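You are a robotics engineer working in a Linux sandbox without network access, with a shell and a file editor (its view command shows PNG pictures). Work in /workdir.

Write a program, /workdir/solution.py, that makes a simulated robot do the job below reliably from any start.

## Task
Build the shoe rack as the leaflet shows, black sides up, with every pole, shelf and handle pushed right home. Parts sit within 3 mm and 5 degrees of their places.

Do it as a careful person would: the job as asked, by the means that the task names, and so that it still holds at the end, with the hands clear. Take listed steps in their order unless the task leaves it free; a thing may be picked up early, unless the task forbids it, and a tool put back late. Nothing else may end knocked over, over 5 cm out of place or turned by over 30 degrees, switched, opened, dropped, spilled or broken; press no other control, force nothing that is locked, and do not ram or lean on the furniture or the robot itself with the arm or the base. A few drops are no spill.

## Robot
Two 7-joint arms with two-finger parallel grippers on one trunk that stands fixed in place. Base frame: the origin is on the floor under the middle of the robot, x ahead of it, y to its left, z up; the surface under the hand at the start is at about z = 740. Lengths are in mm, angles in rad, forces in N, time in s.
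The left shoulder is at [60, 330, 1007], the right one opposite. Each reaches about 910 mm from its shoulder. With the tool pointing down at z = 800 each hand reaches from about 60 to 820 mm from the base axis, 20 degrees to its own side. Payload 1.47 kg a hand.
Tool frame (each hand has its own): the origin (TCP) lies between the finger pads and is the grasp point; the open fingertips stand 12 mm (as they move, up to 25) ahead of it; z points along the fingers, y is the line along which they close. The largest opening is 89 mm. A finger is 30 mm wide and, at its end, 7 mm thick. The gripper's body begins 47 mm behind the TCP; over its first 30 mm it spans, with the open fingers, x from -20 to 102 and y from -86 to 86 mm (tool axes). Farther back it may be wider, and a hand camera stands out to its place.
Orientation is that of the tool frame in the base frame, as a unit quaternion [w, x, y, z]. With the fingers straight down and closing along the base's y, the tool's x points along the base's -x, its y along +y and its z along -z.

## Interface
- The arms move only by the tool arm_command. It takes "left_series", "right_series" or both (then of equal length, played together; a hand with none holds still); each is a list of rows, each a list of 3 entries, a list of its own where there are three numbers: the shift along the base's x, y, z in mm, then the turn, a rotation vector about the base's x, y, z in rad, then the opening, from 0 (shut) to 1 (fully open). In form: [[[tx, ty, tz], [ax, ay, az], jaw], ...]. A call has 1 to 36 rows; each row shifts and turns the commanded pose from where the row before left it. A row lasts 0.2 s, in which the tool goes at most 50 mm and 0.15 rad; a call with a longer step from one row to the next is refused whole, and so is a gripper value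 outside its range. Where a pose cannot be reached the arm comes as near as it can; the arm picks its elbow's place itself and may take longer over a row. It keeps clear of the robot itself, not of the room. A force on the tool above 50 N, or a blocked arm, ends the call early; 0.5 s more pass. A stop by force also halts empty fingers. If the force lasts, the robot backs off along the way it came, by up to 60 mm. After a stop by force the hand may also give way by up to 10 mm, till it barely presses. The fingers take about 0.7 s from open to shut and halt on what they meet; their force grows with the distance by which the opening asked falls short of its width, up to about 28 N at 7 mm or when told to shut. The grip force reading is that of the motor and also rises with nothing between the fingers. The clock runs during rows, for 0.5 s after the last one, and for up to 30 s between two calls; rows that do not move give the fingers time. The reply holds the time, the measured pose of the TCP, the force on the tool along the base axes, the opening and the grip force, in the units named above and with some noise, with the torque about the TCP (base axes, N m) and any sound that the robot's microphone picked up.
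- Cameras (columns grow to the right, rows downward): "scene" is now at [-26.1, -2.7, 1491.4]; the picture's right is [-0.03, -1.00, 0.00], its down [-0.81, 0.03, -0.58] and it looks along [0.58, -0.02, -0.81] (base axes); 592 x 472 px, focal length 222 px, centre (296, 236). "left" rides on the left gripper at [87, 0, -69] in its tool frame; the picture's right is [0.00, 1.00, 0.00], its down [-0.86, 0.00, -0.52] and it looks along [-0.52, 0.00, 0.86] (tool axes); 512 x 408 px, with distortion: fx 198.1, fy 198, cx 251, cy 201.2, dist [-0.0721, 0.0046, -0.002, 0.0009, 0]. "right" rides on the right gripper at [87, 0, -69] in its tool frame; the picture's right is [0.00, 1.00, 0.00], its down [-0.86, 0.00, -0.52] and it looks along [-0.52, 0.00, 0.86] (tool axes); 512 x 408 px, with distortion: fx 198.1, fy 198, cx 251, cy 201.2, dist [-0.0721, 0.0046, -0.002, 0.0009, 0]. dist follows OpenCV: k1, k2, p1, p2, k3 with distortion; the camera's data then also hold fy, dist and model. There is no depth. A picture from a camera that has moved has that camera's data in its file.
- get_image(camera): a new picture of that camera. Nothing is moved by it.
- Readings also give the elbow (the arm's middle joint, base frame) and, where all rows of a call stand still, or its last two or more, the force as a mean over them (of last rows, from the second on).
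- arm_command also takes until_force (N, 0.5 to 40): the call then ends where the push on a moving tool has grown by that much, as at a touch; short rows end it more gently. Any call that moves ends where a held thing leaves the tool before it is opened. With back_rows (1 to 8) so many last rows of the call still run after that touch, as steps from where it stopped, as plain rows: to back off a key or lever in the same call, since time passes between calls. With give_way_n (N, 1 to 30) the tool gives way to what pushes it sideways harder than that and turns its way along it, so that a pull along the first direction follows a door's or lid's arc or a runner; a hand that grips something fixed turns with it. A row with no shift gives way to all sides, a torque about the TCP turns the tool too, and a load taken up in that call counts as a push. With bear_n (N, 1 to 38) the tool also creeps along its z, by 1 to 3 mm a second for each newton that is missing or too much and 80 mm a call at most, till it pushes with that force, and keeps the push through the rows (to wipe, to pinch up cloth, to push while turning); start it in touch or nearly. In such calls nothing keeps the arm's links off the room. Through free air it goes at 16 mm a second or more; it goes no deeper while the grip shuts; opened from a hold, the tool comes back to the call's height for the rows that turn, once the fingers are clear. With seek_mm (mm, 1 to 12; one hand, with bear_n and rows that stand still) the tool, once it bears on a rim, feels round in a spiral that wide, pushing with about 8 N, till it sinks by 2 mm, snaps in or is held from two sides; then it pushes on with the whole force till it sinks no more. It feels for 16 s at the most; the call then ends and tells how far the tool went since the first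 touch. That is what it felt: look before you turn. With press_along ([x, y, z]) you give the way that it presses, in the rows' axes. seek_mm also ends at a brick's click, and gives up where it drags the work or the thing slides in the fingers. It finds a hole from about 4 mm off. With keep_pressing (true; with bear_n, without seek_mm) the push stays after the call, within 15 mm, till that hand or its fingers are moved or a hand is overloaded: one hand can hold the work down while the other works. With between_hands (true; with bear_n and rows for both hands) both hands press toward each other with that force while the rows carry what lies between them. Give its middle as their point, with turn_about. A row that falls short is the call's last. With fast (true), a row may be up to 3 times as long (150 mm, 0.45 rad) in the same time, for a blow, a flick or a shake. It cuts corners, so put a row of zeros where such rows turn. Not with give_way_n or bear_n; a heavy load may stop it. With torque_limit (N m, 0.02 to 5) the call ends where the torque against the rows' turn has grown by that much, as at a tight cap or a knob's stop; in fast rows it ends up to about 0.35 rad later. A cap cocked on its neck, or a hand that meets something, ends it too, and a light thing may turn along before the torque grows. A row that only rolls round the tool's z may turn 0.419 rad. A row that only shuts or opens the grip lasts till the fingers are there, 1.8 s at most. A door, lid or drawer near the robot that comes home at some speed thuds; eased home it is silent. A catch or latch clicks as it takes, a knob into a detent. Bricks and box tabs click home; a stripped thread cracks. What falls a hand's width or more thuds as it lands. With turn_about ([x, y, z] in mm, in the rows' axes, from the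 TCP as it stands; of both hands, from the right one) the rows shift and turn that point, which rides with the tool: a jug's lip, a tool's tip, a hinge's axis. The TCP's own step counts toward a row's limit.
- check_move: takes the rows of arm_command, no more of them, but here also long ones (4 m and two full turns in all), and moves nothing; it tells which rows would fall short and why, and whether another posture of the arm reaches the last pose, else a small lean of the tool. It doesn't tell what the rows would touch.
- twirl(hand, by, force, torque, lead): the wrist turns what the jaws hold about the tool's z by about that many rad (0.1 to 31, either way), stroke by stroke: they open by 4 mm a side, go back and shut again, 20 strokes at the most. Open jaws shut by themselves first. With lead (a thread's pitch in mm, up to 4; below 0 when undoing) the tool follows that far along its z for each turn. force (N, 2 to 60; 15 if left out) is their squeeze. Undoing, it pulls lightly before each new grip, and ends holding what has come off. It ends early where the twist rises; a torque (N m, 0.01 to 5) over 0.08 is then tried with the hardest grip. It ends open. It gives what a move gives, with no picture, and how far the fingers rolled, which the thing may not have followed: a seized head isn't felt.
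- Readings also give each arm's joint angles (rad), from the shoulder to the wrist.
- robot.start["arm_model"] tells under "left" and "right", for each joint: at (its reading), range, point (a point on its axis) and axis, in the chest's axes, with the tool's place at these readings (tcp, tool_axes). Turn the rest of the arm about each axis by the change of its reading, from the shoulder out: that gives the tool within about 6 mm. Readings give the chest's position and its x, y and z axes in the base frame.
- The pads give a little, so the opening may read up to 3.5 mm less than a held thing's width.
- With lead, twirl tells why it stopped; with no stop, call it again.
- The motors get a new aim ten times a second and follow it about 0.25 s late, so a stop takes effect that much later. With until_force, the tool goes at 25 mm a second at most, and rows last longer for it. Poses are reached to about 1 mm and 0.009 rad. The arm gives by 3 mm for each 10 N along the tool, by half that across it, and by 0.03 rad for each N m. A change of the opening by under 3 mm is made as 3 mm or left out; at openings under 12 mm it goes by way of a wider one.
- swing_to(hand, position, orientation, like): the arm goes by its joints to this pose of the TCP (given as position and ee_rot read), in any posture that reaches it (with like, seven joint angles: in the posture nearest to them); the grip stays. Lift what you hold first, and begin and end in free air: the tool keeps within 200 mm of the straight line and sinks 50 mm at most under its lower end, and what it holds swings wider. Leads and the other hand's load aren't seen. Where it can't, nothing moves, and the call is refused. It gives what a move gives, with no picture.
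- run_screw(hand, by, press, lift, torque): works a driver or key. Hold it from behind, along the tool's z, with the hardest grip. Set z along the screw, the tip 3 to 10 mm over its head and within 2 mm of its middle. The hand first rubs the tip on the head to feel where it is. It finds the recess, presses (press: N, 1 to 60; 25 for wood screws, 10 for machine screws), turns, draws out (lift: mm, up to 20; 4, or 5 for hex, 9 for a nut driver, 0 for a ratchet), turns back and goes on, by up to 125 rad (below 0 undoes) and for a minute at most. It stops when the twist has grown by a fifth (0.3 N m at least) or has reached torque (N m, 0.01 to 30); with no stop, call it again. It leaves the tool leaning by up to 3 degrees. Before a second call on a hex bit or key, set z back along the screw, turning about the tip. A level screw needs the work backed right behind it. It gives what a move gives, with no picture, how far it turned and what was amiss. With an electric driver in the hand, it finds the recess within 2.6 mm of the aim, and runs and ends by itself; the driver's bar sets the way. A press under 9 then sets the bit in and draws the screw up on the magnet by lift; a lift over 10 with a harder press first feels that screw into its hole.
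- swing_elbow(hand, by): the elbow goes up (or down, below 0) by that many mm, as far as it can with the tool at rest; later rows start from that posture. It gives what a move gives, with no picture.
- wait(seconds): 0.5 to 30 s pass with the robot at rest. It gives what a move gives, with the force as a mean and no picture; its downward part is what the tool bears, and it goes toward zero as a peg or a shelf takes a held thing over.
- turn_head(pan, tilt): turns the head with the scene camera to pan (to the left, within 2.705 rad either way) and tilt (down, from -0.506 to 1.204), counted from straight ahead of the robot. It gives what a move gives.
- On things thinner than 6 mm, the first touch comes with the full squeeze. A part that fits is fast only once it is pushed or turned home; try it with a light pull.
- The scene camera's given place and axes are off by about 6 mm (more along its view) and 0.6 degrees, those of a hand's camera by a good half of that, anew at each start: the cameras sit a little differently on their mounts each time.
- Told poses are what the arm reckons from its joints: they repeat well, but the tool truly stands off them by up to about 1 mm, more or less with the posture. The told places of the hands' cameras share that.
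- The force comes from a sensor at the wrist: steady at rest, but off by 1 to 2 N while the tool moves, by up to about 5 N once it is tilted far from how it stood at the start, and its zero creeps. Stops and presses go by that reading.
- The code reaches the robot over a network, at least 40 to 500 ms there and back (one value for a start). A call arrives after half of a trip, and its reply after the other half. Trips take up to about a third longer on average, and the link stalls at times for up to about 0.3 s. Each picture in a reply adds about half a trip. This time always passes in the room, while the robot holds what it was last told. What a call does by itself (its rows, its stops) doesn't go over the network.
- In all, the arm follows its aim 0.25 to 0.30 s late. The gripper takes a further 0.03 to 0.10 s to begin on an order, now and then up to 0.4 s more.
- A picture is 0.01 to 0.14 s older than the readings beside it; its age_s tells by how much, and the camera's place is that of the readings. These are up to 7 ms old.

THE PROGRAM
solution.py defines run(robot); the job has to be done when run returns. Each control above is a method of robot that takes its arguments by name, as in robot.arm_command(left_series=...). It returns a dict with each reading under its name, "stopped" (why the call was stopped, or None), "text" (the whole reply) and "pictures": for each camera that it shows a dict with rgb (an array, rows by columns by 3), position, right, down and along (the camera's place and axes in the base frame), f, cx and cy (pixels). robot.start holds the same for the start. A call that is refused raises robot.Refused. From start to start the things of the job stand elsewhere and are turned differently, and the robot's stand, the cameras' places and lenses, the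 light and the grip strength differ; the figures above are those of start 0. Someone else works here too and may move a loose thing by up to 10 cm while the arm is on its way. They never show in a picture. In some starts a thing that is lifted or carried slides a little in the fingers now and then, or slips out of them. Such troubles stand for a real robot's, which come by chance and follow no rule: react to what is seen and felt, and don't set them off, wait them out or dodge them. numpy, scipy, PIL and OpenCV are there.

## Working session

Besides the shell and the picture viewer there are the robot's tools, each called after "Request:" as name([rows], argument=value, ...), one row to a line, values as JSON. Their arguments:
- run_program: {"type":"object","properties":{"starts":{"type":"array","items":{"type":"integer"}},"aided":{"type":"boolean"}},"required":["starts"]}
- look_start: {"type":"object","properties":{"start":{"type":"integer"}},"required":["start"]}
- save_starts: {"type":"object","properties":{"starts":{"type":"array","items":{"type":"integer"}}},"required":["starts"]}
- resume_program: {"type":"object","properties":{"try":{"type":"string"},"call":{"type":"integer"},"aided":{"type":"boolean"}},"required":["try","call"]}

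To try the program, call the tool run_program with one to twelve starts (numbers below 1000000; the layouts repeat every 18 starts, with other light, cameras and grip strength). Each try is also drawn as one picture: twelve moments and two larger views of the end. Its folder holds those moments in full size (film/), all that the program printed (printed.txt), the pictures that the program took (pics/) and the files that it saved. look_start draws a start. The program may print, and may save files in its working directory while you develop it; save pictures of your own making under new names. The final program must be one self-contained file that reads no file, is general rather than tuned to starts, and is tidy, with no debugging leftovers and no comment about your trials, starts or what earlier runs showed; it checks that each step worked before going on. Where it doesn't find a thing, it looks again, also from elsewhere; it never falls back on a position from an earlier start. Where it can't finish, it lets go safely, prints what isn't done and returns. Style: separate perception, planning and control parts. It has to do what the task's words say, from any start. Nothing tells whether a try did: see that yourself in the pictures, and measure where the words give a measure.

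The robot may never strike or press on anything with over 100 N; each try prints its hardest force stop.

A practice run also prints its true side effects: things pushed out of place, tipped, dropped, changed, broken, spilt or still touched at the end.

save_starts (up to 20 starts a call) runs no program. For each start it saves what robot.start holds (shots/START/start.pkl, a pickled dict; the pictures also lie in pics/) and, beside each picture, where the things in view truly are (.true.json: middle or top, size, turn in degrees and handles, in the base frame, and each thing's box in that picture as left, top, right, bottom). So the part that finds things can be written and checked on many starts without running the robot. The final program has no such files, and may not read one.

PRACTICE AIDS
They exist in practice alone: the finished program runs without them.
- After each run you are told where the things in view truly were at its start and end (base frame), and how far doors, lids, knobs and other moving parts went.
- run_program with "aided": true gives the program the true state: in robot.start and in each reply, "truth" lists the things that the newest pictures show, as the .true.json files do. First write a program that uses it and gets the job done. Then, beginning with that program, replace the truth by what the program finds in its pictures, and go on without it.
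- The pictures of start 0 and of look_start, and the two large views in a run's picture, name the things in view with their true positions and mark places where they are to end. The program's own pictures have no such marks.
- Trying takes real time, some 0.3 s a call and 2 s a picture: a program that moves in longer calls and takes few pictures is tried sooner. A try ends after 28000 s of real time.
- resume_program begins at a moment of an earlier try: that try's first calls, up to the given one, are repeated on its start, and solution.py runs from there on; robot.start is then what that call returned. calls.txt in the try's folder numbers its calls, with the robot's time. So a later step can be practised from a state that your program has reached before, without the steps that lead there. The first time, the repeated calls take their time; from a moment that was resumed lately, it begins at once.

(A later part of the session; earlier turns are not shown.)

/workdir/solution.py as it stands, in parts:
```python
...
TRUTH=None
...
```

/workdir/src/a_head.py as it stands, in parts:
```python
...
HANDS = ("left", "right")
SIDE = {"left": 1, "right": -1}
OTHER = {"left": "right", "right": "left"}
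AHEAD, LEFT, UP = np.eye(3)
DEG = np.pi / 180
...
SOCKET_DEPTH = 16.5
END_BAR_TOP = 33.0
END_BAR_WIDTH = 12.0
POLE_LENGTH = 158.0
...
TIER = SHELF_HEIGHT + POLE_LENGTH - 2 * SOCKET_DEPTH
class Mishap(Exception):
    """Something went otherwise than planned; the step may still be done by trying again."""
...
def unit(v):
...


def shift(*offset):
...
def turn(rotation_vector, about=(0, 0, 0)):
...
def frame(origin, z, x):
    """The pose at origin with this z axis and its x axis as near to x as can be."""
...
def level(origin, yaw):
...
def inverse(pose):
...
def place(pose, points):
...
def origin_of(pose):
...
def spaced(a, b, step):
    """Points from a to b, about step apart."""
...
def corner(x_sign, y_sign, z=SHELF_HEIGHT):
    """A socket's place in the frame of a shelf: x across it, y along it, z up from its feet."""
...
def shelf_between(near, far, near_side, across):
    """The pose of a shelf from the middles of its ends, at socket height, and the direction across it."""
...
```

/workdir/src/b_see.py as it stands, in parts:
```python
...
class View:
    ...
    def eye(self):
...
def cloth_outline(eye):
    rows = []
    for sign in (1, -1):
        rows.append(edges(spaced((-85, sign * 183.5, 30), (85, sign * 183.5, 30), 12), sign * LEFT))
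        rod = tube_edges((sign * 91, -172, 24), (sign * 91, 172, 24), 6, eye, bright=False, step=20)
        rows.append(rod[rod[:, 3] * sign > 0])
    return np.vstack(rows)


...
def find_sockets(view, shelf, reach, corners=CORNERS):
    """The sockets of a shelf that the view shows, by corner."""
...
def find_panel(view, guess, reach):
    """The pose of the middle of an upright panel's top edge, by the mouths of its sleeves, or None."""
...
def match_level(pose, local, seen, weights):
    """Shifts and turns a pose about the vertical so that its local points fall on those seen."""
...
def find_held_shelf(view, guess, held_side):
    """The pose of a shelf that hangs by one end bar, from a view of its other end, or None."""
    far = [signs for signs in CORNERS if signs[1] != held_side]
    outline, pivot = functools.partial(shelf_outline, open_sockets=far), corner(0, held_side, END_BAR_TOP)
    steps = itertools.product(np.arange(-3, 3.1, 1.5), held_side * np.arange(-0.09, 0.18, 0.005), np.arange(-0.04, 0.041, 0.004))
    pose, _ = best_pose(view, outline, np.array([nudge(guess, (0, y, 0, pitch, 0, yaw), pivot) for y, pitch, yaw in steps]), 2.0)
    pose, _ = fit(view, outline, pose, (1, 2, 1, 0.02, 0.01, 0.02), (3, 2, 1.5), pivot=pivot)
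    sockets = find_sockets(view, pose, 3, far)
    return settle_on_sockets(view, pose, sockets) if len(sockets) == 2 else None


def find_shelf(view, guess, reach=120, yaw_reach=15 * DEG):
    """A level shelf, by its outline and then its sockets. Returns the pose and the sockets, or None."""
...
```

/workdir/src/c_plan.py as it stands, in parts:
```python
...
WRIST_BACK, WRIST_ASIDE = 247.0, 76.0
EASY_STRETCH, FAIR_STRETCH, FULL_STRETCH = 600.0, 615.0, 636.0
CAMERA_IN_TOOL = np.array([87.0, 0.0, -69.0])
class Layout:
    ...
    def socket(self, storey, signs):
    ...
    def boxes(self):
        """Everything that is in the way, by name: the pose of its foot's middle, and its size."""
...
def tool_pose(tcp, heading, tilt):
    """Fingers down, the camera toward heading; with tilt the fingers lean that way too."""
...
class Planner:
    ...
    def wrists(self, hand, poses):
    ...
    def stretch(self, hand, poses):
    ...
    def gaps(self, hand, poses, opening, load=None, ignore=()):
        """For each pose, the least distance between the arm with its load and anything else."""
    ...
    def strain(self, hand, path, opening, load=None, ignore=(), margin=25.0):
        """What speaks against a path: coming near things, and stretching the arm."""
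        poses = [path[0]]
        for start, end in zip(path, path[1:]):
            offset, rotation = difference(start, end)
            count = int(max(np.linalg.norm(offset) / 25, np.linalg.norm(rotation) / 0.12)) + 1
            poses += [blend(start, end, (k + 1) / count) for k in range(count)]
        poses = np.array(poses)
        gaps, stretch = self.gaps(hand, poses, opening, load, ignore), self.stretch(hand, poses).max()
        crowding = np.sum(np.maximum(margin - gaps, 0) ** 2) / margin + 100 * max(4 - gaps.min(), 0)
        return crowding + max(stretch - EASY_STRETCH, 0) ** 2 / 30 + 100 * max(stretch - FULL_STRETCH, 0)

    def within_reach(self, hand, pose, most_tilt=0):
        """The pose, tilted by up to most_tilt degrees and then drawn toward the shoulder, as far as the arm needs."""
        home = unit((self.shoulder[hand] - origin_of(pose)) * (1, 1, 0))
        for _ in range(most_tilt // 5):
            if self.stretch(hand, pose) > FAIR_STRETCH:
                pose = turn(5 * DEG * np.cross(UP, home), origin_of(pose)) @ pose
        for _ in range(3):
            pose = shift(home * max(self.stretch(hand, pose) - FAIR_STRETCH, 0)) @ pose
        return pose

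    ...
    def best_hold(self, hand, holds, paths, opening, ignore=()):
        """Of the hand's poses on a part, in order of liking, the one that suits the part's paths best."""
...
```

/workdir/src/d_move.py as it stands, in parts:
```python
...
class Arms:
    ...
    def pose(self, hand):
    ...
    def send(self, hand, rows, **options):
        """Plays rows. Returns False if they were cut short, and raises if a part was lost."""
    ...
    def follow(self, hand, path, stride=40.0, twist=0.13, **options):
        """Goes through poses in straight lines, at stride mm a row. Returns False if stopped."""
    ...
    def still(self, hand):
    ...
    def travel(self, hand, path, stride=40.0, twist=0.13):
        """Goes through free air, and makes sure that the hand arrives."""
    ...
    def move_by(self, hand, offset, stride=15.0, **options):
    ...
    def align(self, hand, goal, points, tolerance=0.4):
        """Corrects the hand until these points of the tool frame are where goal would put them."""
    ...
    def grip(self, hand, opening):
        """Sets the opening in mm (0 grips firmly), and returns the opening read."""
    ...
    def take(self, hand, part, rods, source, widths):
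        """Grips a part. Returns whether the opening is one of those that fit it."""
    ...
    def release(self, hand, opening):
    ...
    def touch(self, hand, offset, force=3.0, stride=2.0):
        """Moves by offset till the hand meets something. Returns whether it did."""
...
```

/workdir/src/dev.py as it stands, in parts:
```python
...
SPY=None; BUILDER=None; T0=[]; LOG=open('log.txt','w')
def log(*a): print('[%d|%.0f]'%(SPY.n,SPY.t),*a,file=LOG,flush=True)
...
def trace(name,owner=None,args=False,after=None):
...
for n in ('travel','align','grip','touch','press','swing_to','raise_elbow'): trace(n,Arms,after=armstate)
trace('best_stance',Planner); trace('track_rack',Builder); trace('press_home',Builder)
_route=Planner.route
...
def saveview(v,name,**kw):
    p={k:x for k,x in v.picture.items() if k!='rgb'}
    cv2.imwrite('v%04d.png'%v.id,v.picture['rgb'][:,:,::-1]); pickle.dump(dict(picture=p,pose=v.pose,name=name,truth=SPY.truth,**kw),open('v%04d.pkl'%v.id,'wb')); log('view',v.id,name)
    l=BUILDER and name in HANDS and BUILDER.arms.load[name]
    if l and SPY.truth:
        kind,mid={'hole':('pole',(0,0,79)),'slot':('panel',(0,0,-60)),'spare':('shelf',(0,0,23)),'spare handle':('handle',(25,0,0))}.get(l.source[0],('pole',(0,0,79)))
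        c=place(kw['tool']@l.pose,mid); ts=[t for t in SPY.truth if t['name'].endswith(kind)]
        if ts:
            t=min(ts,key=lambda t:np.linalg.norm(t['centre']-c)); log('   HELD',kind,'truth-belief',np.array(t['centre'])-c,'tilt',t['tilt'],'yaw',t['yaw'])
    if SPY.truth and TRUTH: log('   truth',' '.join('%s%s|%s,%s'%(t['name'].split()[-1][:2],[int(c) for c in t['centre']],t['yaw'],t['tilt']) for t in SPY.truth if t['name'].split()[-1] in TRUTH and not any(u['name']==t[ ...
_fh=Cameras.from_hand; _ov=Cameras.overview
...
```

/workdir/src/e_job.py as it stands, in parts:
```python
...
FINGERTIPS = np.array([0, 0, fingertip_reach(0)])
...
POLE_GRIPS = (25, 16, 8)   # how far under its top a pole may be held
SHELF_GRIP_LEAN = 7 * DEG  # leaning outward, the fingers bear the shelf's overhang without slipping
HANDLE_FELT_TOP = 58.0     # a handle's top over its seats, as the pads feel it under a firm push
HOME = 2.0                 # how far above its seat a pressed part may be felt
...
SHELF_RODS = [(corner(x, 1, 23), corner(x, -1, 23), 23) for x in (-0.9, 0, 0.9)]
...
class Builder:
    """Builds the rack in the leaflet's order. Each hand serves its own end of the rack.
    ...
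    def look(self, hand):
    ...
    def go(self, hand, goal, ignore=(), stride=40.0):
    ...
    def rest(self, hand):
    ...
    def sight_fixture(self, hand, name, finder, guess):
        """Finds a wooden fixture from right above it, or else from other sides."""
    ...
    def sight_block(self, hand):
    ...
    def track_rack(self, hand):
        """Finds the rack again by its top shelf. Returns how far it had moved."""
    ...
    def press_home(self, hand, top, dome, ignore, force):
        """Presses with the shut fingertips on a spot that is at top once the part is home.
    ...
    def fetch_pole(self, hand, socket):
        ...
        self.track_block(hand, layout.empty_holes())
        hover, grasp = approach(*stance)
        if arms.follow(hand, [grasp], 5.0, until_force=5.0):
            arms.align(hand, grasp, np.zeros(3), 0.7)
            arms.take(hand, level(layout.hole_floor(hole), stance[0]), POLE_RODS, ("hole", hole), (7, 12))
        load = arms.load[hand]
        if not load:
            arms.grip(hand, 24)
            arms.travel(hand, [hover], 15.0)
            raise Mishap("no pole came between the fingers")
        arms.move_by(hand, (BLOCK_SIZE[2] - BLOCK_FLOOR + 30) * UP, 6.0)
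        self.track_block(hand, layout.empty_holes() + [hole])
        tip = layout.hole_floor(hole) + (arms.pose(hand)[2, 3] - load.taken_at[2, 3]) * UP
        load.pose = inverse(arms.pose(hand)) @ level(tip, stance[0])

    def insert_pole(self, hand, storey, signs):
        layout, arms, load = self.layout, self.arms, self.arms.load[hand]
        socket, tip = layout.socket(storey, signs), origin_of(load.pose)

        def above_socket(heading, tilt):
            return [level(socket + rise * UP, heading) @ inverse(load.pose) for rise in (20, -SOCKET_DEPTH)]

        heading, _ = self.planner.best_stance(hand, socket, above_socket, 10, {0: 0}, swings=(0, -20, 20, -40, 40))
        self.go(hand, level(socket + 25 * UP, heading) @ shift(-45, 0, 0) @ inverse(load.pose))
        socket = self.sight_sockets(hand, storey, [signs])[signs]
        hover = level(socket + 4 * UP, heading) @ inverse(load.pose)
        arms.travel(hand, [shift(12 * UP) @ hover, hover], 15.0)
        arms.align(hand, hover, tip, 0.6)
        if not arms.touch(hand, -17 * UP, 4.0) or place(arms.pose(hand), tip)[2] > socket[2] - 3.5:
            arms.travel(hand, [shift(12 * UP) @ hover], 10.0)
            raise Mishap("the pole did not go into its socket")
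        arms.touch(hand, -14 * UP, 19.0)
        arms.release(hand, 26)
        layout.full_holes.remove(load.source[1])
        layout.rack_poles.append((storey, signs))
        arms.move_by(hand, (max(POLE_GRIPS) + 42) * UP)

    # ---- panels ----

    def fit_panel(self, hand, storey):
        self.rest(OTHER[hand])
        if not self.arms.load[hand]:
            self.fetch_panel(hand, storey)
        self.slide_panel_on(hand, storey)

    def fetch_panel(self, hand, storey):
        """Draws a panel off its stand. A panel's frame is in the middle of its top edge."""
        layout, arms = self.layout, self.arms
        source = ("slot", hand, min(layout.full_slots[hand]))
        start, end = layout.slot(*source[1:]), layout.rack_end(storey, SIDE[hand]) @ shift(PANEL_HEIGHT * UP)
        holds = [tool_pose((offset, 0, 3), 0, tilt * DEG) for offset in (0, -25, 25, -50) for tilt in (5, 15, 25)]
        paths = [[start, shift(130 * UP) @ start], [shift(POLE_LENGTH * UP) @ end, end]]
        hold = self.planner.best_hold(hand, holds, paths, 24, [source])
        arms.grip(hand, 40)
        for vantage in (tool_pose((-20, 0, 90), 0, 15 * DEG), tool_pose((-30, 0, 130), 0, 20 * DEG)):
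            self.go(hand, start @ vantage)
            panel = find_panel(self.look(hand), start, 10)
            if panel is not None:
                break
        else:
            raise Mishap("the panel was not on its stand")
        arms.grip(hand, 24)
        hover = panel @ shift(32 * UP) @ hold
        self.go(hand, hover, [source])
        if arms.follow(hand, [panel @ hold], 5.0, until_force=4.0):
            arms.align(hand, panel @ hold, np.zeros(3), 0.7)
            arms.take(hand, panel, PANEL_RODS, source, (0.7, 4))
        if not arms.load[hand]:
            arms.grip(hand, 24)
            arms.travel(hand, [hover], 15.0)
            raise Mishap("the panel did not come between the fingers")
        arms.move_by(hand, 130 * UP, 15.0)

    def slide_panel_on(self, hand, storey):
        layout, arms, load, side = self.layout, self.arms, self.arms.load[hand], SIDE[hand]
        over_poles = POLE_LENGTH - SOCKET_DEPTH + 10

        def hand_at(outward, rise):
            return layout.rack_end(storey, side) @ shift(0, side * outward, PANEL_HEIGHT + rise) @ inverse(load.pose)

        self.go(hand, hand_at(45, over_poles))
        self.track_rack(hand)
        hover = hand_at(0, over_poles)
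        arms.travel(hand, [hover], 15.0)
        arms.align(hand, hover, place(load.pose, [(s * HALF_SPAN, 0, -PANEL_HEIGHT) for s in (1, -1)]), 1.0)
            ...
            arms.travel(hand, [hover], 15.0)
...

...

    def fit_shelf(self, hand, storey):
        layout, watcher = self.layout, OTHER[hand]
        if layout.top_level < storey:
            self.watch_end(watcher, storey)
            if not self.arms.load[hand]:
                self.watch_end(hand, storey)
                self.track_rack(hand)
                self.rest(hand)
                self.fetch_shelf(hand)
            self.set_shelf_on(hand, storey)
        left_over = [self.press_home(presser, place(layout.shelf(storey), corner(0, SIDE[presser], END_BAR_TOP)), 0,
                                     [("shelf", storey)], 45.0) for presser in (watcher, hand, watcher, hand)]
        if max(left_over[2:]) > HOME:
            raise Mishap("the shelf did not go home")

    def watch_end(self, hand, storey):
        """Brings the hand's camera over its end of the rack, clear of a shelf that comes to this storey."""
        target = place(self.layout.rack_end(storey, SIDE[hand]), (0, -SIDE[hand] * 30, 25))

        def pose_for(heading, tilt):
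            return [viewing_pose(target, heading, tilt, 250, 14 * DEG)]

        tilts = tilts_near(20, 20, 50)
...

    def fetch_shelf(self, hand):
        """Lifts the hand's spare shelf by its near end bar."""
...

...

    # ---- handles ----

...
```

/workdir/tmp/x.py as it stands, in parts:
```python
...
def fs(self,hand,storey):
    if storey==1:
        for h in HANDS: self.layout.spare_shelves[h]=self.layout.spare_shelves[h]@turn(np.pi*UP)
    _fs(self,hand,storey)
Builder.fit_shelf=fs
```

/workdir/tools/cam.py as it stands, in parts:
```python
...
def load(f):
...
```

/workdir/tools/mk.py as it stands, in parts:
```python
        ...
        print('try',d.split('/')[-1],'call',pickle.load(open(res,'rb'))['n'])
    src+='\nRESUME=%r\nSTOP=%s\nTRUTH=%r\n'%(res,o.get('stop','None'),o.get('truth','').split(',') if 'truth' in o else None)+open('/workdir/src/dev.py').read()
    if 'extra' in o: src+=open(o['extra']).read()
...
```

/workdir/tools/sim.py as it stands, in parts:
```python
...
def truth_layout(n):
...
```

```bash
cd /workdir; for s in 11 9 13; do tools/lg.py 40.$s 2 -g 'TRIAL|tips|EXC|>> |CHECK|HELD|travel|touch' -v 'XXX' | grep -v ===== | sed 's/array//g; s/tcp.* o / o /; s/[][()]//g; s/ z[-0-9. ]*>/>/' | cut -c1-200 | awk '/TRIAL/{p=0} /CHECK/{p=1} p||/TRIAL/'; echo; done | head -150
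```

```text
30 TRIAL 7 21 0
41 CHECK {'stopped': None, 'text': 'every row is in reach', 'every row is in reach': '', 'pictures': {}}
42 travel left at <274.4 338.7 809.7 y89.34> F0.2 0.4 0.2 o21.3 sw43
43 >> left hand out of reach, approached as far as the arm can: row 1
44 >> left hand out of reach, approached as far as the arm can: row 1
45 touch -> True left at <276.9 338.5 787.6 y89.28> F0.2 0.6 0.7 o21.3 sw44
45 tips  -0.1 202.1 23.8  0.6 -0.9 -1.1 3.1 -1.2 0.8 2.2  -95.1 485. 1208. 
46 tips  -0.1 202.1 23.9
48 HELD shelf truth-belief -0.6 0.4 0.7 tilt 0 yaw -1.0
49 travel left at <276.9 338.4 1000.5 y89.29> F 0.6 0.4 -1.4 o12.7 sw63
50 HELD shelf truth-belief -0.3 1.5 0.7 tilt 6 yaw -1.0
51 travel left at <474.1 68.1 1000.6 y-0.08> F 0. 0. -0.8 o12.7 sw36
52 HELD shelf truth-belief 1.5 1.3 1.1 tilt 6 yaw -90.0
53 travel left at <276.0 338.9 818.1 y89.20> F 0.6 0.7 -1.2 o12.7 sw48
54 touch -> True left at <276.4 339.2 787.5 y89.11> F 0.6 0.2 -0.9 o12.7 sw43
56 TRIAL 18 24 15
67 CHECK {'stopped': None, 'text': 'left hand would fall short: row 1, 2, 3 row 1: joint 4 at its end 1 is at the shoulder; short by 18.0 mm and 0.07 rad; another posture of the arm reaches the last p
68 >> left hand out of reach, approached as far as the arm can: row 3 row 3: joint 4 at its end 1 is at the shoulder; short by 18.0 mm and 0.07 rad
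69 >> left hand out of reach, approached as far as the arm can: row 1 row 1: joint 4 at its end 1 is at the shoulder; short by 18.0 mm and 0.07 rad
70 >> left hand out of reach, approached as far as the arm can: row 1 row 1: joint 4 at its end 1 is at the shoulder; short by 17.0 mm and 0.07 rad
70 EXC Mishap'the left arm did not get to where it was sent'
70 TRIAL 18 24 15
83 CHECK {'stopped': None, 'text': 'left hand would fall short: row 1, 2, 3 row 1: joint 4 at its end 1 is at the shoulder; short by 22.0 mm and 0.087 rad; another posture of the arm reaches the last 
84 >> left hand out of reach, approached as far as the arm can: row 3 row 3: joint 4 at its end 1 is at the shoulder; short by 22.0 mm and 0.087 rad
85 >> left hand out of reach, approached as far as the arm can: row 1 row 1: joint 4 at its end 1 is at the shoulder; short by 20.0 mm and 0.07 rad
86 >> left hand out of reach, approached as far as the arm can: row 1 row 1: joint 4 at its end 1 is at the shoulder; short by 19.0 mm and 0.07 rad
86 EXC Mishap'the left arm did not get to where it was sent'
87 travel left at <280.3 317.4 943.6 y58.84> F0.7 0.4 0.1 o24.0 sw96
88 >> left hand out of reach, approached as far as the arm can: row 1
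89 travel left at <290.0 310.5 1060.7 y25.83> F 0.5 0.3 -0.5 o24.0 sw34
90 travel left at <299.7 302.6 1178.4 y-6.65> F 0.3 0.4 -0.2 o24.0 sw41

30 TRIAL 7 21 0
40 CHECK {'stopped': None, 'text': 'every row is in reach', 'every row is in reach': '', 'pictures': {}}
41 travel left at <267.5 404.6 809.1 y90.15> F 0.1 -0.3 0.2 o21.3 sw31
42 >> left hand out of reach, approached as far as the arm can: row 1
43 >> left hand out of reach, approached as far as the arm can: row 1
44 touch -> True left at <270.6 404.2 787.6 y90.15> F 0.6 -0.1 0.5 o21.3 sw26
44 tips  -0.8 201.7 23.8  0. -0.7 -0.8 3.2 -0.8 0.5 1.6  -92. 373.9 1258.9
45 tips  -0.8 202. 23.9
47 HELD shelf truth-belief  0.3 -0.3 0.7 tilt 0 yaw 0.0
48 travel left at <269.7 404.0 1000.4 y90.02> F 0. 0.1 -1.  o12.9 sw52
49 HELD shelf truth-belief 0. 0.2 1.7 tilt 6 yaw 0.0
50 travel left at <480.2 136.9 1000.8 y0.23> F 0.5 0.3 -1.3 o12.9 sw9
51 HELD shelf truth-belief -0.8 -0.6 0.3 tilt 6 yaw -90.0
52 travel left at <271.3 404.6 818.9 y89.88> F 0.3 -0.2 -1.1 o12.9 sw34
53 touch -> True left at <270.8 405.0 788.3 y89.97> F 0.2 0. -1.2 o12.9 sw27
55 TRIAL 18 24 15
66 CHECK {'stopped': None, 'text': 'left hand would fall short: row 1, 2, 3 row 1: joint 4 at its end 1 is at the shoulder; short by 35.0 mm and 0.14 rad; another posture of the arm reaches the last p
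67 >> left hand out of reach, approached as far as the arm can: row 2 row 2: joint 4 at its end 1 is at the shoulder; short by 7.0 mm and 0.035 rad
68 >> left hand out of reach, approached as far as the arm can: row 1 row 1: joint 4 at its end 1 is at the shoulder; short by 33.0 mm and 0.122 rad
69 >> left hand out of reach, approached as far as the arm can: row 1 row 1: joint 2, 4 at its end 1 is at the shoulder; short by 31.0 mm and 0.122 rad
69 EXC Mishap'the left arm did not get to where it was sent'
69 TRIAL 18 24 15
80 CHECK {'stopped': None, 'text': 'left hand would fall short: row 1, 2, 3 row 1: joint 4 at its end 1 is at the shoulder; short by 34.0 mm and 0.122 rad; another posture of the arm reaches the last 
81 >> left hand out of reach, approached as far as the arm can: row 2 row 2: joint 4 at its end 1 is at the shoulder; short by 6.0 mm and 0.017 rad
82 >> left hand out of reach, approached as far as the arm can: row 1 row 1: joint 4 at its end 1 is at the shoulder; short by 15.0 mm and 0.052 rad
83 >> left hand out of reach, approached as far as the arm can: row 1 row 1: joint 2, 4 at its end 1 is at the shoulder; short by 31.0 mm and 0.122 rad
83 EXC Mishap'the left arm did not get to where it was sent'
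84 travel left at <276.6 383.4 951.4 y64.65> F0.1 0.1 0.3 o24.1 sw99
85 >> left hand out of reach, approached as far as the arm can: row 1
86 travel left at <288.5 377.4 1065.5 y36.99> F 0. 0. -0.1 o24.1 sw23
87 travel left at <299.9 370.4 1179.8 y9.52> F0.9 0.2 0.  o24.1 sw29

29 TRIAL 7 21 0
36 CHECK {'stopped': None, 'text': 'every row is in reach', 'every row is in reach': '', 'pictures': {}}
37 travel left at <233.2 454.1 809.7 y91.61> F-0.4 0.6 -0.2 o21.1 sw40
38 >> left hand out of reach, approached as far as the arm can: row 1
39 >> left hand out of reach, approached as far as the arm can: row 1
40 touch -> True left at <236.3 454.4 787.1 y91.55> F-0.7 0.6 -0.5 o21.1 sw64
40 tips  0.1 201.2 23.3  0.1 -1.2 -1.3 3.1 -1.3 1.1 1.7 -200. 406. 1131.1
41 tips  0.7 202.3 23.5
43 HELD shelf truth-belief 0.4 1.8 0.6 tilt 0 yaw 2.0
44 travel left at <235.0 454.6 1000.1 y91.64> F-1. 0.6 -1.5 o13.3 sw80
45 HELD shelf truth-belief 0.5 2.4 0.  tilt 6 yaw 2.0
46 travel left at <522.6 174.0 999.6 y-3.73> F-0.5 0.6 -1.3 o13.3 sw37
47 HELD shelf truth-belief  1.7 0.1 -0.1 tilt 5 yaw -94.0
48 travel left at <234.5 455.1 818.0 y91.69> F-0.8 0.2 -1.4 o13.3 sw64
49 touch -> True left at <235.1 455.7 787.3 y91.72> F-0.6 0.4 1.1 o12.7 sw61
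51 TRIAL 18 24 15
61 CHECK {'stopped': None, 'text': 'left hand would fall short: row 1, 2, 3 row 1: joint 2, 4 at its end 1 is at the shoulder; short by 46.0 mm and 0.175 rad; another posture of the arm reaches the la
62 >> left hand out of reach, approached as far as the arm can: row 2 row 2: joint 2, 4 at its end 1 is at the shoulder; short by 17.0 mm and 0.07 rad
63 >> left hand out of reach, approached as far as the arm can: row 1 row 1: joint 2, 4 at its end 1 is at the shoulder; short by 22.0 mm and 0.087 rad
64 >> left hand out of reach, approached as far as the arm can: row 1 row 1: joint 2, 4 at its end 1 is at the shoulder; short by 22.0 mm and 0.087 rad
64 EXC Mishap'the left arm did not get to where it was sent'
64 TRIAL 18 24 15
73 CHECK {'stopped': None, 'text': 'left hand would fall short: row 1, 2, 3 row 1: joint 2, 4 at its end 1 is at the shoulder; short by 44.0 mm and 0.157 rad; another posture of the arm reaches the la
74 >> left hand out of reach, approached as far as the arm can: row 2 row 2: joint 2, 4 at its end 1 is at the shoulder; short by 16.0 mm and 0.052 rad
75 >> left hand out of reach, approached as far as the arm can: row 1 row 1: joint 2, 4 at its end 1 is at the shoulder; short by 22.0 mm and 0.087 rad
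76 >> left hand out of reach, approached as far as the arm can: row 1 row 1: joint 2, 4 at its end 1 is at the shoulder; short by 21.0 mm and 0.087 rad
76 EXC Mishap'the left arm did not get to where it was sent'
77 travel left at <269.3 423.3 1014.1 y55.48> F 0. 0.1 -0.4 o24.5 sw99
78 >> left hand out of reach, approached as far as the arm can: row 1
79 travel left at <300.2 408.4 1180.1 y18.30> F-0.3 0.4 -0.2 o24.5 sw24
```

```bash
cd /workdir; cat > tmp/a.py <<'E'
import sys; sys.path.insert(0,'/workdir/tools'); from sim import *
S=pickle.load(open('shots/0/start.pkl','rb')); m=S['arm_model']['left']
def fk(q):
    T=np.eye(4); out=[]
    for a,p,at,qq in zip(m['axis'],m['point'],m['at'],q):
        out.append(place(T,p)); T=T@turn(unit(a)*(qq-at),np.array(p))
    return out,T
for j4 in (2.6,2.8,2.9,3.0,3.05,3.1,3.16):
    p,_=fk([0,0,0,j4,0,1,0]); print(j4,np.linalg.norm(p[5]-p[0]))
L,P,T=truth_layout(0)
for q in ([0.6,-0.9,-1.1,3.1,-1.2,0.8,2.2],[0.,-0.7,-0.8,3.2,-0.8,0.5,1.6],[0.1,-1.2,-1.3,3.1,-1.3,1.1,1.7]):
    p,T=fk(q); tool=shift(0,0,1007)@T@frame(m['tcp'],m['tool_axes'][2],m['tool_axes'][0]); print(np.round(p[5]+(0,0,1007)),np.round(P.wrists('left',tool)),np.round(tool[:3,3]),P.stretch('left',tool))
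E
python3 tmp/a.py; grep -h CHECK runs/040_start*/log.txt | cut -c1-520 | sed -n '2p;5p'
```

```text
2.6 298.04843666288184
2.8 240.23767327370302
2.9 210.69312645101388
3.0 180.94993150821367
3.05 166.08210128945936
3.1 151.27584842024228
3.16 133.68000203135716
[ 196.  393. 1030.] [ 181.  341. 1027.] [294. 351. 795.] 123.43094403958088
[ 153.  409. 1015.] [ 160.  376. 1018.] [267. 398. 784.] 110.04417786512424
[ 130.  462. 1026.] [ 149.  408. 1028.] [233. 459. 790.] 119.98269718475558
[67|113] CHECK {'stopped': None, 'text': 'left hand would fall short: row 1, 2, 3 (row 1: joint 4 at its end (1 is at the shoulder); short by 18.0 mm and 0.07 rad; another posture of the arm reaches the last pose)', 'left hand would fall short': 'row 1, 2, 3 (row 1: joint 4 at its end (1 is at the shoulder); short by 18.0 mm and 0.07 rad; another posture of the arm reaches the last pose)', 'pictures': {}}
[61|106] CHECK {'stopped': None, 'text': 'left hand would fall short: row 1, 2, 3 (row 1: joint 2, 4 at its end (1 is at the shoulder); short by 46.0 mm and 0.175 rad; another posture of the arm reaches the last pose)', 'left hand would fall short': 'row 1, 2, 3 (row 1: joint 2, 4 at its end (1 is at the shoulder); short by 46.0 mm and 0.175 rad; another posture of the arm reaches the last pose)', 'pictures': {}}
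```

```bash
cd /workdir; cat > tmp/x_grip.py <<'E'

def shelf_truth(b,hand):
    b.look(hand); c=place(b.arms.pose(hand),(0,0,0))
    ts=[t for t in SPY.truth if t['name'].endswith('shelf') and abs(t['centre'][1]-c[1])<120]
    r=b.arms.reading
    log('ST',[(np.round(np.array(t['centre'])-c),t['tilt'],t['yaw'],np.round(np.array(t['foot_top_z'])-c[2])) for t in ts],'o',r[hand+'_opening'])
def trial(b,hand,lean,op,tilt):
    layout, arms, side, source = b.layout, b.arms, SIDE[hand], ("spare", hand)
    log('TRIAL',lean,op,tilt)
    hold = turn(-side * lean*DEG * AHEAD, corner(0, side, 30)) @ turn(tilt*DEG*LEFT,corner(0,side,24)) @ tool_pose(corner(0, side, 72), 0, 0)
    arms.grip(hand,60)
    for vantage in (tool_pose(corner(-0.2, side, 150), 0, 15 * DEG), tool_pose(corner(-0.2, 0.5 * side, 330), 0, 15 * DEG),
                        tool_pose(corner(-0.2, side, 150), 0, 15 * DEG)):
        b.go(hand, layout.spare_shelves[hand] @ vantage)
        found = find_shelf(b.look(hand), layout.spare_shelves[hand])
        if found:
            shelf = layout.spare_shelves[hand] = found[0]
            if all((x, side) in found[1] for x in (1, -1)):
                break
    arms.grip(hand,op)
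    b.go(hand, shelf @ hold, [source]); find_sockets(b.look(hand), shelf, 2, [(1, side)]); arms.align(hand, shelf @ hold, FINGERTIPS, 0.6)
    arms.touch(hand, 36 * arms.aim[hand][:3, 2], 2.0)
    tips=lambda: np.ravel(place(inverse(shelf) @ arms.pose(hand), [FINGERTIPS,FINGERTIPS+15*AHEAD]))
    arms.take(hand, shelf, SHELF_RODS, source, (10.5, 20)); log('tips',tips())
    arms.move_by(hand, 40 * UP, 8.0); shelf_truth(b,hand)
    for h in (60,140):
        arms.send(hand,[[[0,0,h],[0,0,0],0.0]]+[arms.still(hand)]*2,fast=True); arms.aim[hand]=shift(h*UP)@arms.aim[hand]
        shelf_truth(b,hand)
        if h==140:
            arms.send(hand,[[[0,60,0],[0,0,0],0.0]]+[arms.still(hand)]*2,fast=True); arms.aim[hand]=shift(60*LEFT)@arms.aim[hand]; shelf_truth(b,hand); arms.move_by(hand,-60*LEFT,20.0)
        arms.move_by(hand,-h*UP,20.0)
    arms.touch(hand,-45*UP,3.0,4.0); arms.release(hand,op); arms.move_by(hand,-45*arms.aim[hand][:3,2])
def steps(self):
    hand='right'
    s=[("finding the parts", self.survey, ()),('cal',self.calibrate,(hand,)),('rest',self.rest,(hand,))]
    return s+[('trial',trial,(self,hand,*a)) for a in [(12,22,15),(12,22,30),(18,24,15),(18,24,30),(7,21,15),(7,21,30),(25,26,15),(7,21,0)]]
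Builder.steps=steps
TRIES=2
E
tools/mk.py extra=tmp/x_grip.py
```

```text
(no output)
```

Request:
run_program(starts=[4], aided=true)

```text
start 4: the program ran to its end; ended at 329 s after 243 calls; force stops 0; side effects: none; picture: runs/041_start4/film.png
truly, at the start (base frame, mm): cloth shelf middle [484.0, -45.0, 763.0], turned -90.0 degrees; cloth shelf middle [479.0, 466.0, 763.0], turned 1.0 degrees; cloth shelf middle [490.0, -511.0, 763.0], turned 0.0 degrees; steel pole middle [683.0, 124.0, 825.0], turned -93.0 degrees; steel pole middle [683.0, 73.0, 825.0], turned -92.0 degrees; steel pole middle [678.0, 26.0, 825.0], turned -92.0 degrees; steel pole middle [676.0, -25.0, 825.0], turned -92.0 degrees; sleeved panel middle [494.0, 240.0, 812.0], turned -98.0 degrees; sleeved panel middle [458.0, -301.0, 812.0], turned -91.0 degrees; steel pole middle [674.0, -75.0, 825.0], turned -92.0 degrees; steel pole middle [675.0, -123.0, 825.0], turned -92.0 degrees; steel pole middle [674.0, -177.0, 825.0], turned -93.0 degrees; steel pole middle [672.0, -225.0, 825.0], turned -92.0 degrees; sleeved panel middle [501.0, 290.0, 812.0], turned -98.0 degrees; sleeved panel middle [457.0, -351.0, 812.0], turned -91.0 degrees; rack handle middle [294.0, 97.0, 748.0], turned -4.0 degrees
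truly, at the end (base frame, mm): cloth shelf middle [484.0, -45.0, 763.0], turned -90.0 degrees; cloth shelf middle [479.0, 466.0, 763.0], turned 1.0 degrees; cloth shelf middle [537.0, -542.0, 763.0], turned -20.0 degrees; steel pole middle [683.0, 124.0, 825.0], turned -93.0 degrees; steel pole middle [683.0, 73.0, 825.0], turned -92.0 degrees; steel pole middle [678.0, 26.0, 825.0], turned -92.0 degrees; steel pole middle [676.0, -25.0, 825.0], turned -92.0 degrees; sleeved panel middle [494.0, 240.0, 812.0], turned -98.0 degrees; sleeved panel middle [458.0, -301.0, 812.0], turned -91.0 degrees; steel pole middle [674.0, -75.0, 825.0], turned -92.0 degrees; steel pole middle [675.0, -123.0, 825.0], turned -92.0 degrees; steel pole middle [674.0, -177.0, 825.0], turned -93.0 degrees; steel pole middle [672.0, -225.0, 825.0], turned -92.0 degrees; sleeved panel middle [501.0, 290.0, 812.0], turned -98.0 degrees; sleeved panel middle [457.0, -351.0, 812.0], turned -91.0 degrees; rack handle middle [294.0, 97.0, 748.0], turned -4.0 degrees
NOT DONE []
calls 243 clock 328.6 cpu 9
```

```bash
cd /workdir; tools/lg.py 41 3 -g 'ST |TRIAL|tips|EXC|>> st|row . \(|find_sockets -> \{(\(1, -1\)|\})' -v 'XXX' | grep -v ===== | sed 's/array//g; s/tcp.* o / o /; s/[][()]//g' | cut -c1-110
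```

```text
29 TRIAL 12 22 15
39 tips  -1. -201.6 23.4 13.5 -200.8 19.6
41 ST 206., 9., 3., 7, 1.0, -47., 52. o 12.8
43 ST 205., 7., 4., 8, 1.0, -48., 56. o 12.8
46 ST 204., 8., 8., 9, 1.0, -48., 63. o 12.4
48 ST 204., 7., 8., 9, 1.0, -47., 64. o 12.4
53 TRIAL 12 22 30
67 tips  -0. -202.5 25.4 13. -201. 18.1
69 ST 203., 21., 14., 10, 3.0, -47., 74. o 12.4
71 ST 203., 22., 13., 10, 3.0, -48., 74. o 12.4
74 ST 203., 22., 14., 10, 3.0, -47., 75. o 12.4
76 ST 203., 22., 14., 10, 3.0, -48., 74. o 12.4
81 TRIAL 18 24 15
98 tips  -1.3 -199.4 20.9 13.2 -198.2 17.2
100 ST 205., -37., -15., 1, -11.0, -43., 12. o 16.4
102 ST 205., -37., -15., 2, -11.0, -44., 15. o 16.4
105 ST 199., -36., 33., 16, -11.0, -47., 113. o 12.4
107 ST 198., -36., 32., 16, -11.0, -48., 113. o 12.4
112 TRIAL 18 24 30
123 tips  -0.7 -201.2 22.2 12.3 -198.8 15.2
125 ST 199., -62., -18., 1, -20.0, -43., 8. o 16.8
127 ST 199., -62., -17., 1, -20.0, -42., 9. o 16.8
130 ST 199., -61., -16., 1, -20.0, -43., 11. o 16.8
132 ST 199., -61., -16., 1, -20.0, -43., 11. o 16.8
137 TRIAL 7 21 15
148 tips  0.3 -202.5 24.6 14.8 -202.1 20.7
150 ST 195., -62., -23., 1, -20.0, -49., 2. o 13.2
152 ST 194., -63., -20., 1, -20.0, -49., 8. o 13.2
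155 ST 195., -63., -15., 3, -20.0, -49., 19. o 12.8
157 ST 195., -64., -14., 3, -20.0, -48., 20. o 12.8
162 TRIAL 7 21 30
175 tips  0.9 -204.3 26.5 13.9 -203.5 19. 
177 ST 198., -55., -12., 4, -19.0, -48., 24. o 12.8
179 ST 198., -54., -12., 4, -19.0, -48., 25. o 12.8
182 ST 197., -56., -8., 5, -19.0, -48., 34. o 12.4
184 ST 197., -56., -8., 5, -19.0, -49., 33. o 12.4
189 TRIAL 25 26 15
201 tips  -0.7 -197.4 18.5 13.8 -195.8 15. 
203 ST 200., -64., -18., 0, -20.0, -42., 6. o 18.4
205 ST 199., -65., -15., 0, -20.0, -39., 8. o 18.4
208 ST 199., -64., -16., 0, -20.0, -40., 8. o 18.4
210 ST 200., -64., -16., 0, -19.0, -40., 9. o 18.4
215 TRIAL 7 21 0
227 tips  0.8 -203. 24. 15.8 -203.1 23.9
229 ST 193., -69., -24., 0, -20.0, -48., 0. o 12.8
231 ST 193., -68., -22., 1, -20.0, -48., 2. o 12.8
234 ST 193., -69., -23., 0, -20.0, -47., 1. o 12.8
236 ST 193., -69., -24., 0, -20.0, -48., 0. o 12.8
```

```bash
cd /workdir; python3 - <<'E'
s=open('src/c_plan.py').read()
s=s.replace("EASY_STRETCH, FAIR_STRETCH, FULL_STRETCH = 600.0, 615.0, 636.0","EASY_STRETCH, FAIR_STRETCH, FULL_STRETCH = 600.0, 615.0, 636.0   # from the shoulder to the wrist\nEASY_FOLD, FULL_FOLD = 128.0, 108.0")
old=s[s.index('        gaps, stretch = self.gaps(hand, poses, opening, load, ignore), self.stretch'):s.index('    def within_reach(')]
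new='''        gaps, stretch = self.gaps(hand, poses, opening, load, ignore), self.stretch(hand, poses)
        crowding = np.sum(np.maximum(margin - gaps, 0) ** 2) / margin + 100 * max(4 - gaps.min(), 0)
        effort = max(stretch.max() - EASY_STRETCH, EASY_FOLD - stretch.min(), 0)
        excess = max(stretch.max() - FULL_STRETCH, FULL_FOLD - stretch.min(), 0)
        return crowding + effort ** 2 / 30 + 100 * excess

'''
s=s.replace(old,new).replace("coming near things, and stretching the arm.","coming near things, and stretching or folding the arm far.")
open('src/c_plan.py','w').write(s)

s=open('src/b_see.py').read()
s=s.replace("held_side * np.arange(-0.09, 0.18, 0.005)","held_side * np.arange(-0.2, 0.2, 0.005)")
open('src/b_see.py','w').write(s)

s=open('src/e_job.py').read()
s=s.replace("SHELF_GRIP_LEAN = 7 * DEG  # leaning outward, the fingers bear the shelf's overhang without slipping\n","FREE_DEPTH = 7.5           # how far a pole goes into a socket before it needs a push\n")
old=s[s.index('    def fit_shelf(self'):s.index('    def watch_end(')]
new='''    def fit_shelf(self, hand, storey):
        layout, watcher = self.layout, OTHER[hand]
        if layout.top_level < storey:
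            self.watch_end(watcher, storey)
            if not self.arms.load[hand]:
                self.watch_end(hand, storey)
                loose = shift((SOCKET_DEPTH - FREE_DEPTH) * UP) @ layout.shelf(storey)
                if not all(self.end_is_on_poles(looker, storey, loose) for looker in HANDS):
                    self.track_rack(hand)
                    self.rest(hand)
                    self.fetch_shelf(hand, storey)
            if self.arms.load[hand]:
                self.swing_shelf_over(hand, storey)
                self.set_shelf_on(hand, storey)
            del layout.spare_shelves[hand]
            layout.top_level = storey
        left_over = [self.press_home(presser, place(layout.shelf(storey), corner(0, SIDE[presser], END_BAR_TOP)), 0,
                                     [("shelf", storey)], 45.0) for presser in (watcher, hand, watcher, hand)]
        if max(left_over[2:]) > HOME:
            raise Mishap("the shelf did not go home")

'''
s=s.replace(old,new)
old=s[s.index('    def fetch_shelf(self'):s.index('    # ---- handles')]
new='''    def end_is_on_poles(self, hand, storey, guess):
        """Whether the hand's camera sees a shelf's sockets right over the poles at its end of the rack."""
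        seen, end = find_held_shelf(self.look(hand), guess, -SIDE[hand]), corner(0, SIDE[hand])
        if seen is None:
            return False
        off = place(seen, end) - place(self.layout.shelf(storey), end)
        return np.linalg.norm(off[:2]) < 4.5 and abs(off[2] - SOCKET_DEPTH / 2) < SOCKET_DEPTH

    def fetch_shelf(self, hand, storey):
        """Lifts the hand's spare shelf by its near end bar."""
        layout, arms, side, source = self.layout, self.arms, SIDE[hand], ("spare", hand)
        close, far_off = (tool_pose(corner(-0.2, y * side, z), 0, 15 * DEG) for y, z in ((1, 150), (0.5, 330)))
        for vantage in (close, far_off, close):
            self.go(hand, layout.spare_shelves[hand] @ vantage)
            found = find_shelf(self.look(hand), layout.spare_shelves[hand])
            if found:
                shelf = layout.spare_shelves[hand] = found[0]
                if all((x, side) in found[1] for x in (1, -1)):
                    break
        else:
            raise Mishap("the shelf was not found")
        # The further the fingers lean outward, the deeper they get between the bar and the cloth.
        manners = [(lean, 0) for lean in (18, 15, 12, 9, 7)] + [(7, tilt) for tilt in range(5, 31, 5)]
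        holds = [turn(-side * lean * DEG * AHEAD, corner(0, side, 30)) @ tool_pose(corner(0, side, 24), 0, -tilt * DEG)
                 @ shift(-FINGERTIPS) for lean, tilt in manners]
        hold = self.planner.best_hold(hand, holds, [[shelf], [layout.shelf(storey)]], 24, list(layout.boxes()))
        hover = shelf @ hold @ shift(-22 * UP)
        arms.grip(hand, 23)
        self.go(hand, hover, [source])
        if not find_sockets(self.look(hand), shelf, 2, [(1, side)]):
            raise Mishap("the shelf was no longer where it had been seen")
        arms.align(hand, hover, FINGERTIPS, 0.6)
        arms.touch(hand, 30 * hover[:3, 2], 2.0)
        if place(inverse(shelf) @ arms.pose(hand), FINGERTIPS)[2] < END_BAR_TOP - 5.5:
            arms.take(hand, shelf, SHELF_RODS, source, (10.5, 19))
        if not arms.load[hand]:
            arms.grip(hand, 23)
            arms.travel(hand, [hover], 15.0)
            raise Mishap("the end bar did not come between the fingers")
        arms.move_by(hand, 40 * UP, 8.0)

    def swing_shelf_over(self, hand, storey):
        """Brings the shelf over the poles with its far end raised. Each end of the rack counts as its own hand saw it."""
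        layout, arms, load, side = self.layout, self.arms, self.arms.load[hand], SIDE[hand]
        near, far = corner(0, side), corner(0, -side)
        raised = shift((SOCKET_DEPTH + 25) * UP) @ turn(-side * 6 * DEG * AHEAD, near)
        near_end = place(layout.rack, near)
        if np.linalg.norm((place(arms.pose(hand) @ load.pose, near) - near_end)[:2]) < 30:
            return
        standby = load.taken_at @ load.pose @ raised
        lift = storey * TIER * UP - np.clip(place(standby, near)[0] - 300, 0, 50) * AHEAD
        arms.travel(hand, [shift(lift) @ standby @ inverse(load.pose)], 20.0, 0.05)
        if self.track_rack(OTHER[hand]) > 10:
            raise Mishap("the rack had moved")
        layout.rack = match_level(layout.rack, [near, far], [near_end, place(layout.rack, far)], np.ones(2))
        arms.travel(hand, [layout.shelf(storey) @ raised @ inverse(load.pose)], 20.0, 0.08)

    def set_shelf_on(self, hand, storey):
        """Lines the shelf up under the other hand's camera, and sets it on the poles."""
        layout, arms, load, side, watcher = self.layout, self.arms, self.arms.load[hand], SIDE[hand], OTHER[hand]
        near, far = corner(0, side), corner(0, -side)
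        for rise in (14, 6, 5):
            believed = arms.pose(hand) @ load.pose
            seen = find_held_shelf(self.look(watcher), believed, side)
            if seen is None:
                raise Mishap("the shelf's far end was not seen")
            load.pose = inverse(arms.pose(hand)) @ shelf_between(place(believed, near), place(seen, far), side, believed[:3, 0])
            hover = shift((SOCKET_DEPTH + rise) * UP) @ layout.shelf(storey) @ inverse(load.pose)
            arms.follow(hand, [hover], 8.0, 0.03)
        arms.align(hand, hover, place(load.pose, [near, far]), 1.0)
        if not (arms.touch(hand, -20 * UP, 4.0) and self.end_is_on_poles(watcher, storey, arms.pose(hand) @ load.pose)):
            arms.move_by(hand, 30 * UP, 8.0)
            raise Mishap("the shelf did not settle on the poles")
        arms.touch(hand, -6 * UP, 12.0)
        arms.release(hand, load.width + 7)
        arms.move_by(hand, 45 * UP)

'''
s=s.replace(old,new)

old=s[s.index('        hover = level(socket + 4 * UP, heading) @ inverse(load.pose)'):s.index('        arms.touch(hand, -14 * UP, 19.0)')]
new='''        hover = level(socket + 16 * UP, heading) @ inverse(load.pose)
        arms.travel(hand, [hover], 15.0)
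        arms.align(hand, hover, tip, 0.6)
        if not arms.touch(hand, -29 * UP, 4.0) or place(arms.pose(hand), tip)[2] > socket[2] - FREE_DEPTH / 2:
            arms.travel(hand, [shift(10 * UP) @ hover], 10.0)
            self.feel_for_tip(hand, place(layout.shelf(storey), corner(0.4 * signs[0], 0.7 * signs[1], CLOTH_TOP)), heading)
            raise Mishap("the pole did not go into its socket")
'''
s=s.replace(old,new)
s=s.replace('''    # ---- panels ----
''','''    def feel_for_tip(self, hand, spot, heading):
        """Finds how far a pole has slid in the fingers, by touching its tip on a known spot."""
        arms, load = self.arms, self.arms.load[hand]
        hover = level(spot + 40 * UP, heading) @ inverse(load.pose)
        self.go(hand, hover)
        if arms.touch(hand, -55 * UP, 2.5, 3.0):
            load.pose = load.pose @ shift((spot - origin_of(arms.pose(hand) @ load.pose)) * UP)
        arms.travel(hand, [hover], 15.0)

    # ---- panels ----
''')
s=s.replace('''            arms.travel(hand, [hover], 15.0)
            raise Mishap("no pole came between the fingers")''','''            arms.travel(hand, [hover], 15.0)
            self.sight_block(hand)
            raise Mishap("no pole came between the fingers")''')
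s=s.replace("over_poles = POLE_LENGTH - SOCKET_DEPTH + 10","over_poles = POLE_LENGTH - SOCKET_DEPTH + 18")
s=s.replace('''        for vantage in (tool_pose((-20, 0, 90), 0, 15 * DEG), tool_pose((-30, 0, 130), 0, 20 * DEG)):
            self.go(hand, start @ vantage)
            panel = find_panel(self.look(hand), start, 10)
            if panel is not None:
                break
        else:
            raise''','''        for vantage, reach in ((tool_pose((-20, 0, 90), 0, 15 * DEG), 10), (tool_pose((-30, 0, 130), 0, 20 * DEG), (35, 20))):
            self.go(hand, start @ vantage)
            panel = find_panel(self.look(hand), start, reach)
            if panel is not None:
                break
        else:
            layout.stands[hand] = self.sight_fixture(hand, "panel stand", find_stand, layout.stands[hand])
            raise''')
open('src/e_job.py','w').write(s)
s=open('src/a_head.py').read()
s=s.replace("END_BAR_TOP = 33.0\n","CLOTH_TOP = 30.0\nEND_BAR_TOP = 33.0\n")
open('src/a_head.py','w').write(s)
s=open('src/b_see.py').read()
s=s.replace("spaced((-85, sign * 183.5, 30), (85, sign * 183.5, 30), 12)","spaced((-85, sign * 183.5, CLOTH_TOP), (85, sign * 183.5, CLOTH_TOP), 12)")
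open('src/b_see.py','w').write(s)
s=open('src/dev.py').read()
old=s[s.index("    l=BUILDER and name in HANDS"):s.index("    if SPY.truth and TRUTH")]
new='''    for h in HANDS:
      l=BUILDER and BUILDER.arms.load[h]
      if l and SPY.truth:
        kind,mid={'hole':('pole',(0,0,79)),'slot':('panel',(0,0,-60)),'spare':('shelf',(0,0,23)),'spare handle':('handle',(25,0,0))}.get(l.source[0],('pole',(0,0,79)))
        c=place(BUILDER.arms.pose(h)@l.pose,mid); ts=[t for t in SPY.truth if t['name'].endswith(kind)]
        if ts:
            t=min(ts,key=lambda t:np.linalg.norm(t['centre']-c)); log('   HELD',kind,'truth-belief',np.array(t['centre'])-c,'tilt',t['tilt'],'yaw',t['yaw'])
'''
s=s.replace(old,new).replace("trace('best_stance',Planner);","trace('best_stance',Planner); trace('best_hold',Planner); trace('end_is_on_poles',Builder);")
open('src/dev.py','w').write(s)
E
grep -n "def find_held_shelf" -A 12 src/b_see.py; tools/mk.py
```

```text
316:def find_held_shelf(view, guess, held_side):
317-    """The pose of a shelf that hangs by one end bar, from a view of its other end, or None."""
318-    far = [signs for signs in CORNERS if signs[1] != held_side]
319-    outline, pivot = functools.partial(shelf_outline, open_sockets=far), corner(0, held_side, END_BAR_TOP)
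320-    steps = itertools.product(np.arange(-3, 3.1, 1.5), held_side * np.arange(-0.2, 0.2, 0.005), np.arange(-0.04, 0.041, 0.004))
321-    pose, _ = best_pose(view, outline, np.array([nudge(guess, (0, y, 0, pitch, 0, yaw), pivot) for y, pitch, yaw in steps]), 2.0)
322-    pose, _ = fit(view, outline, pose, (1, 2, 1, 0.02, 0.01, 0.02), (3, 2, 1.5), pivot=pivot)
323-    sockets = find_sockets(view, pose, 3, far)
324-    return settle_on_sockets(view, pose, sockets) if len(sockets) == 2 else None
325-
326-
327-def find_shelf(view, guess, reach=120, yaw_reach=15 * DEG):
328-    """A level shelf, by its outline and then its sockets. Returns the pose and the sockets, or None."""
```

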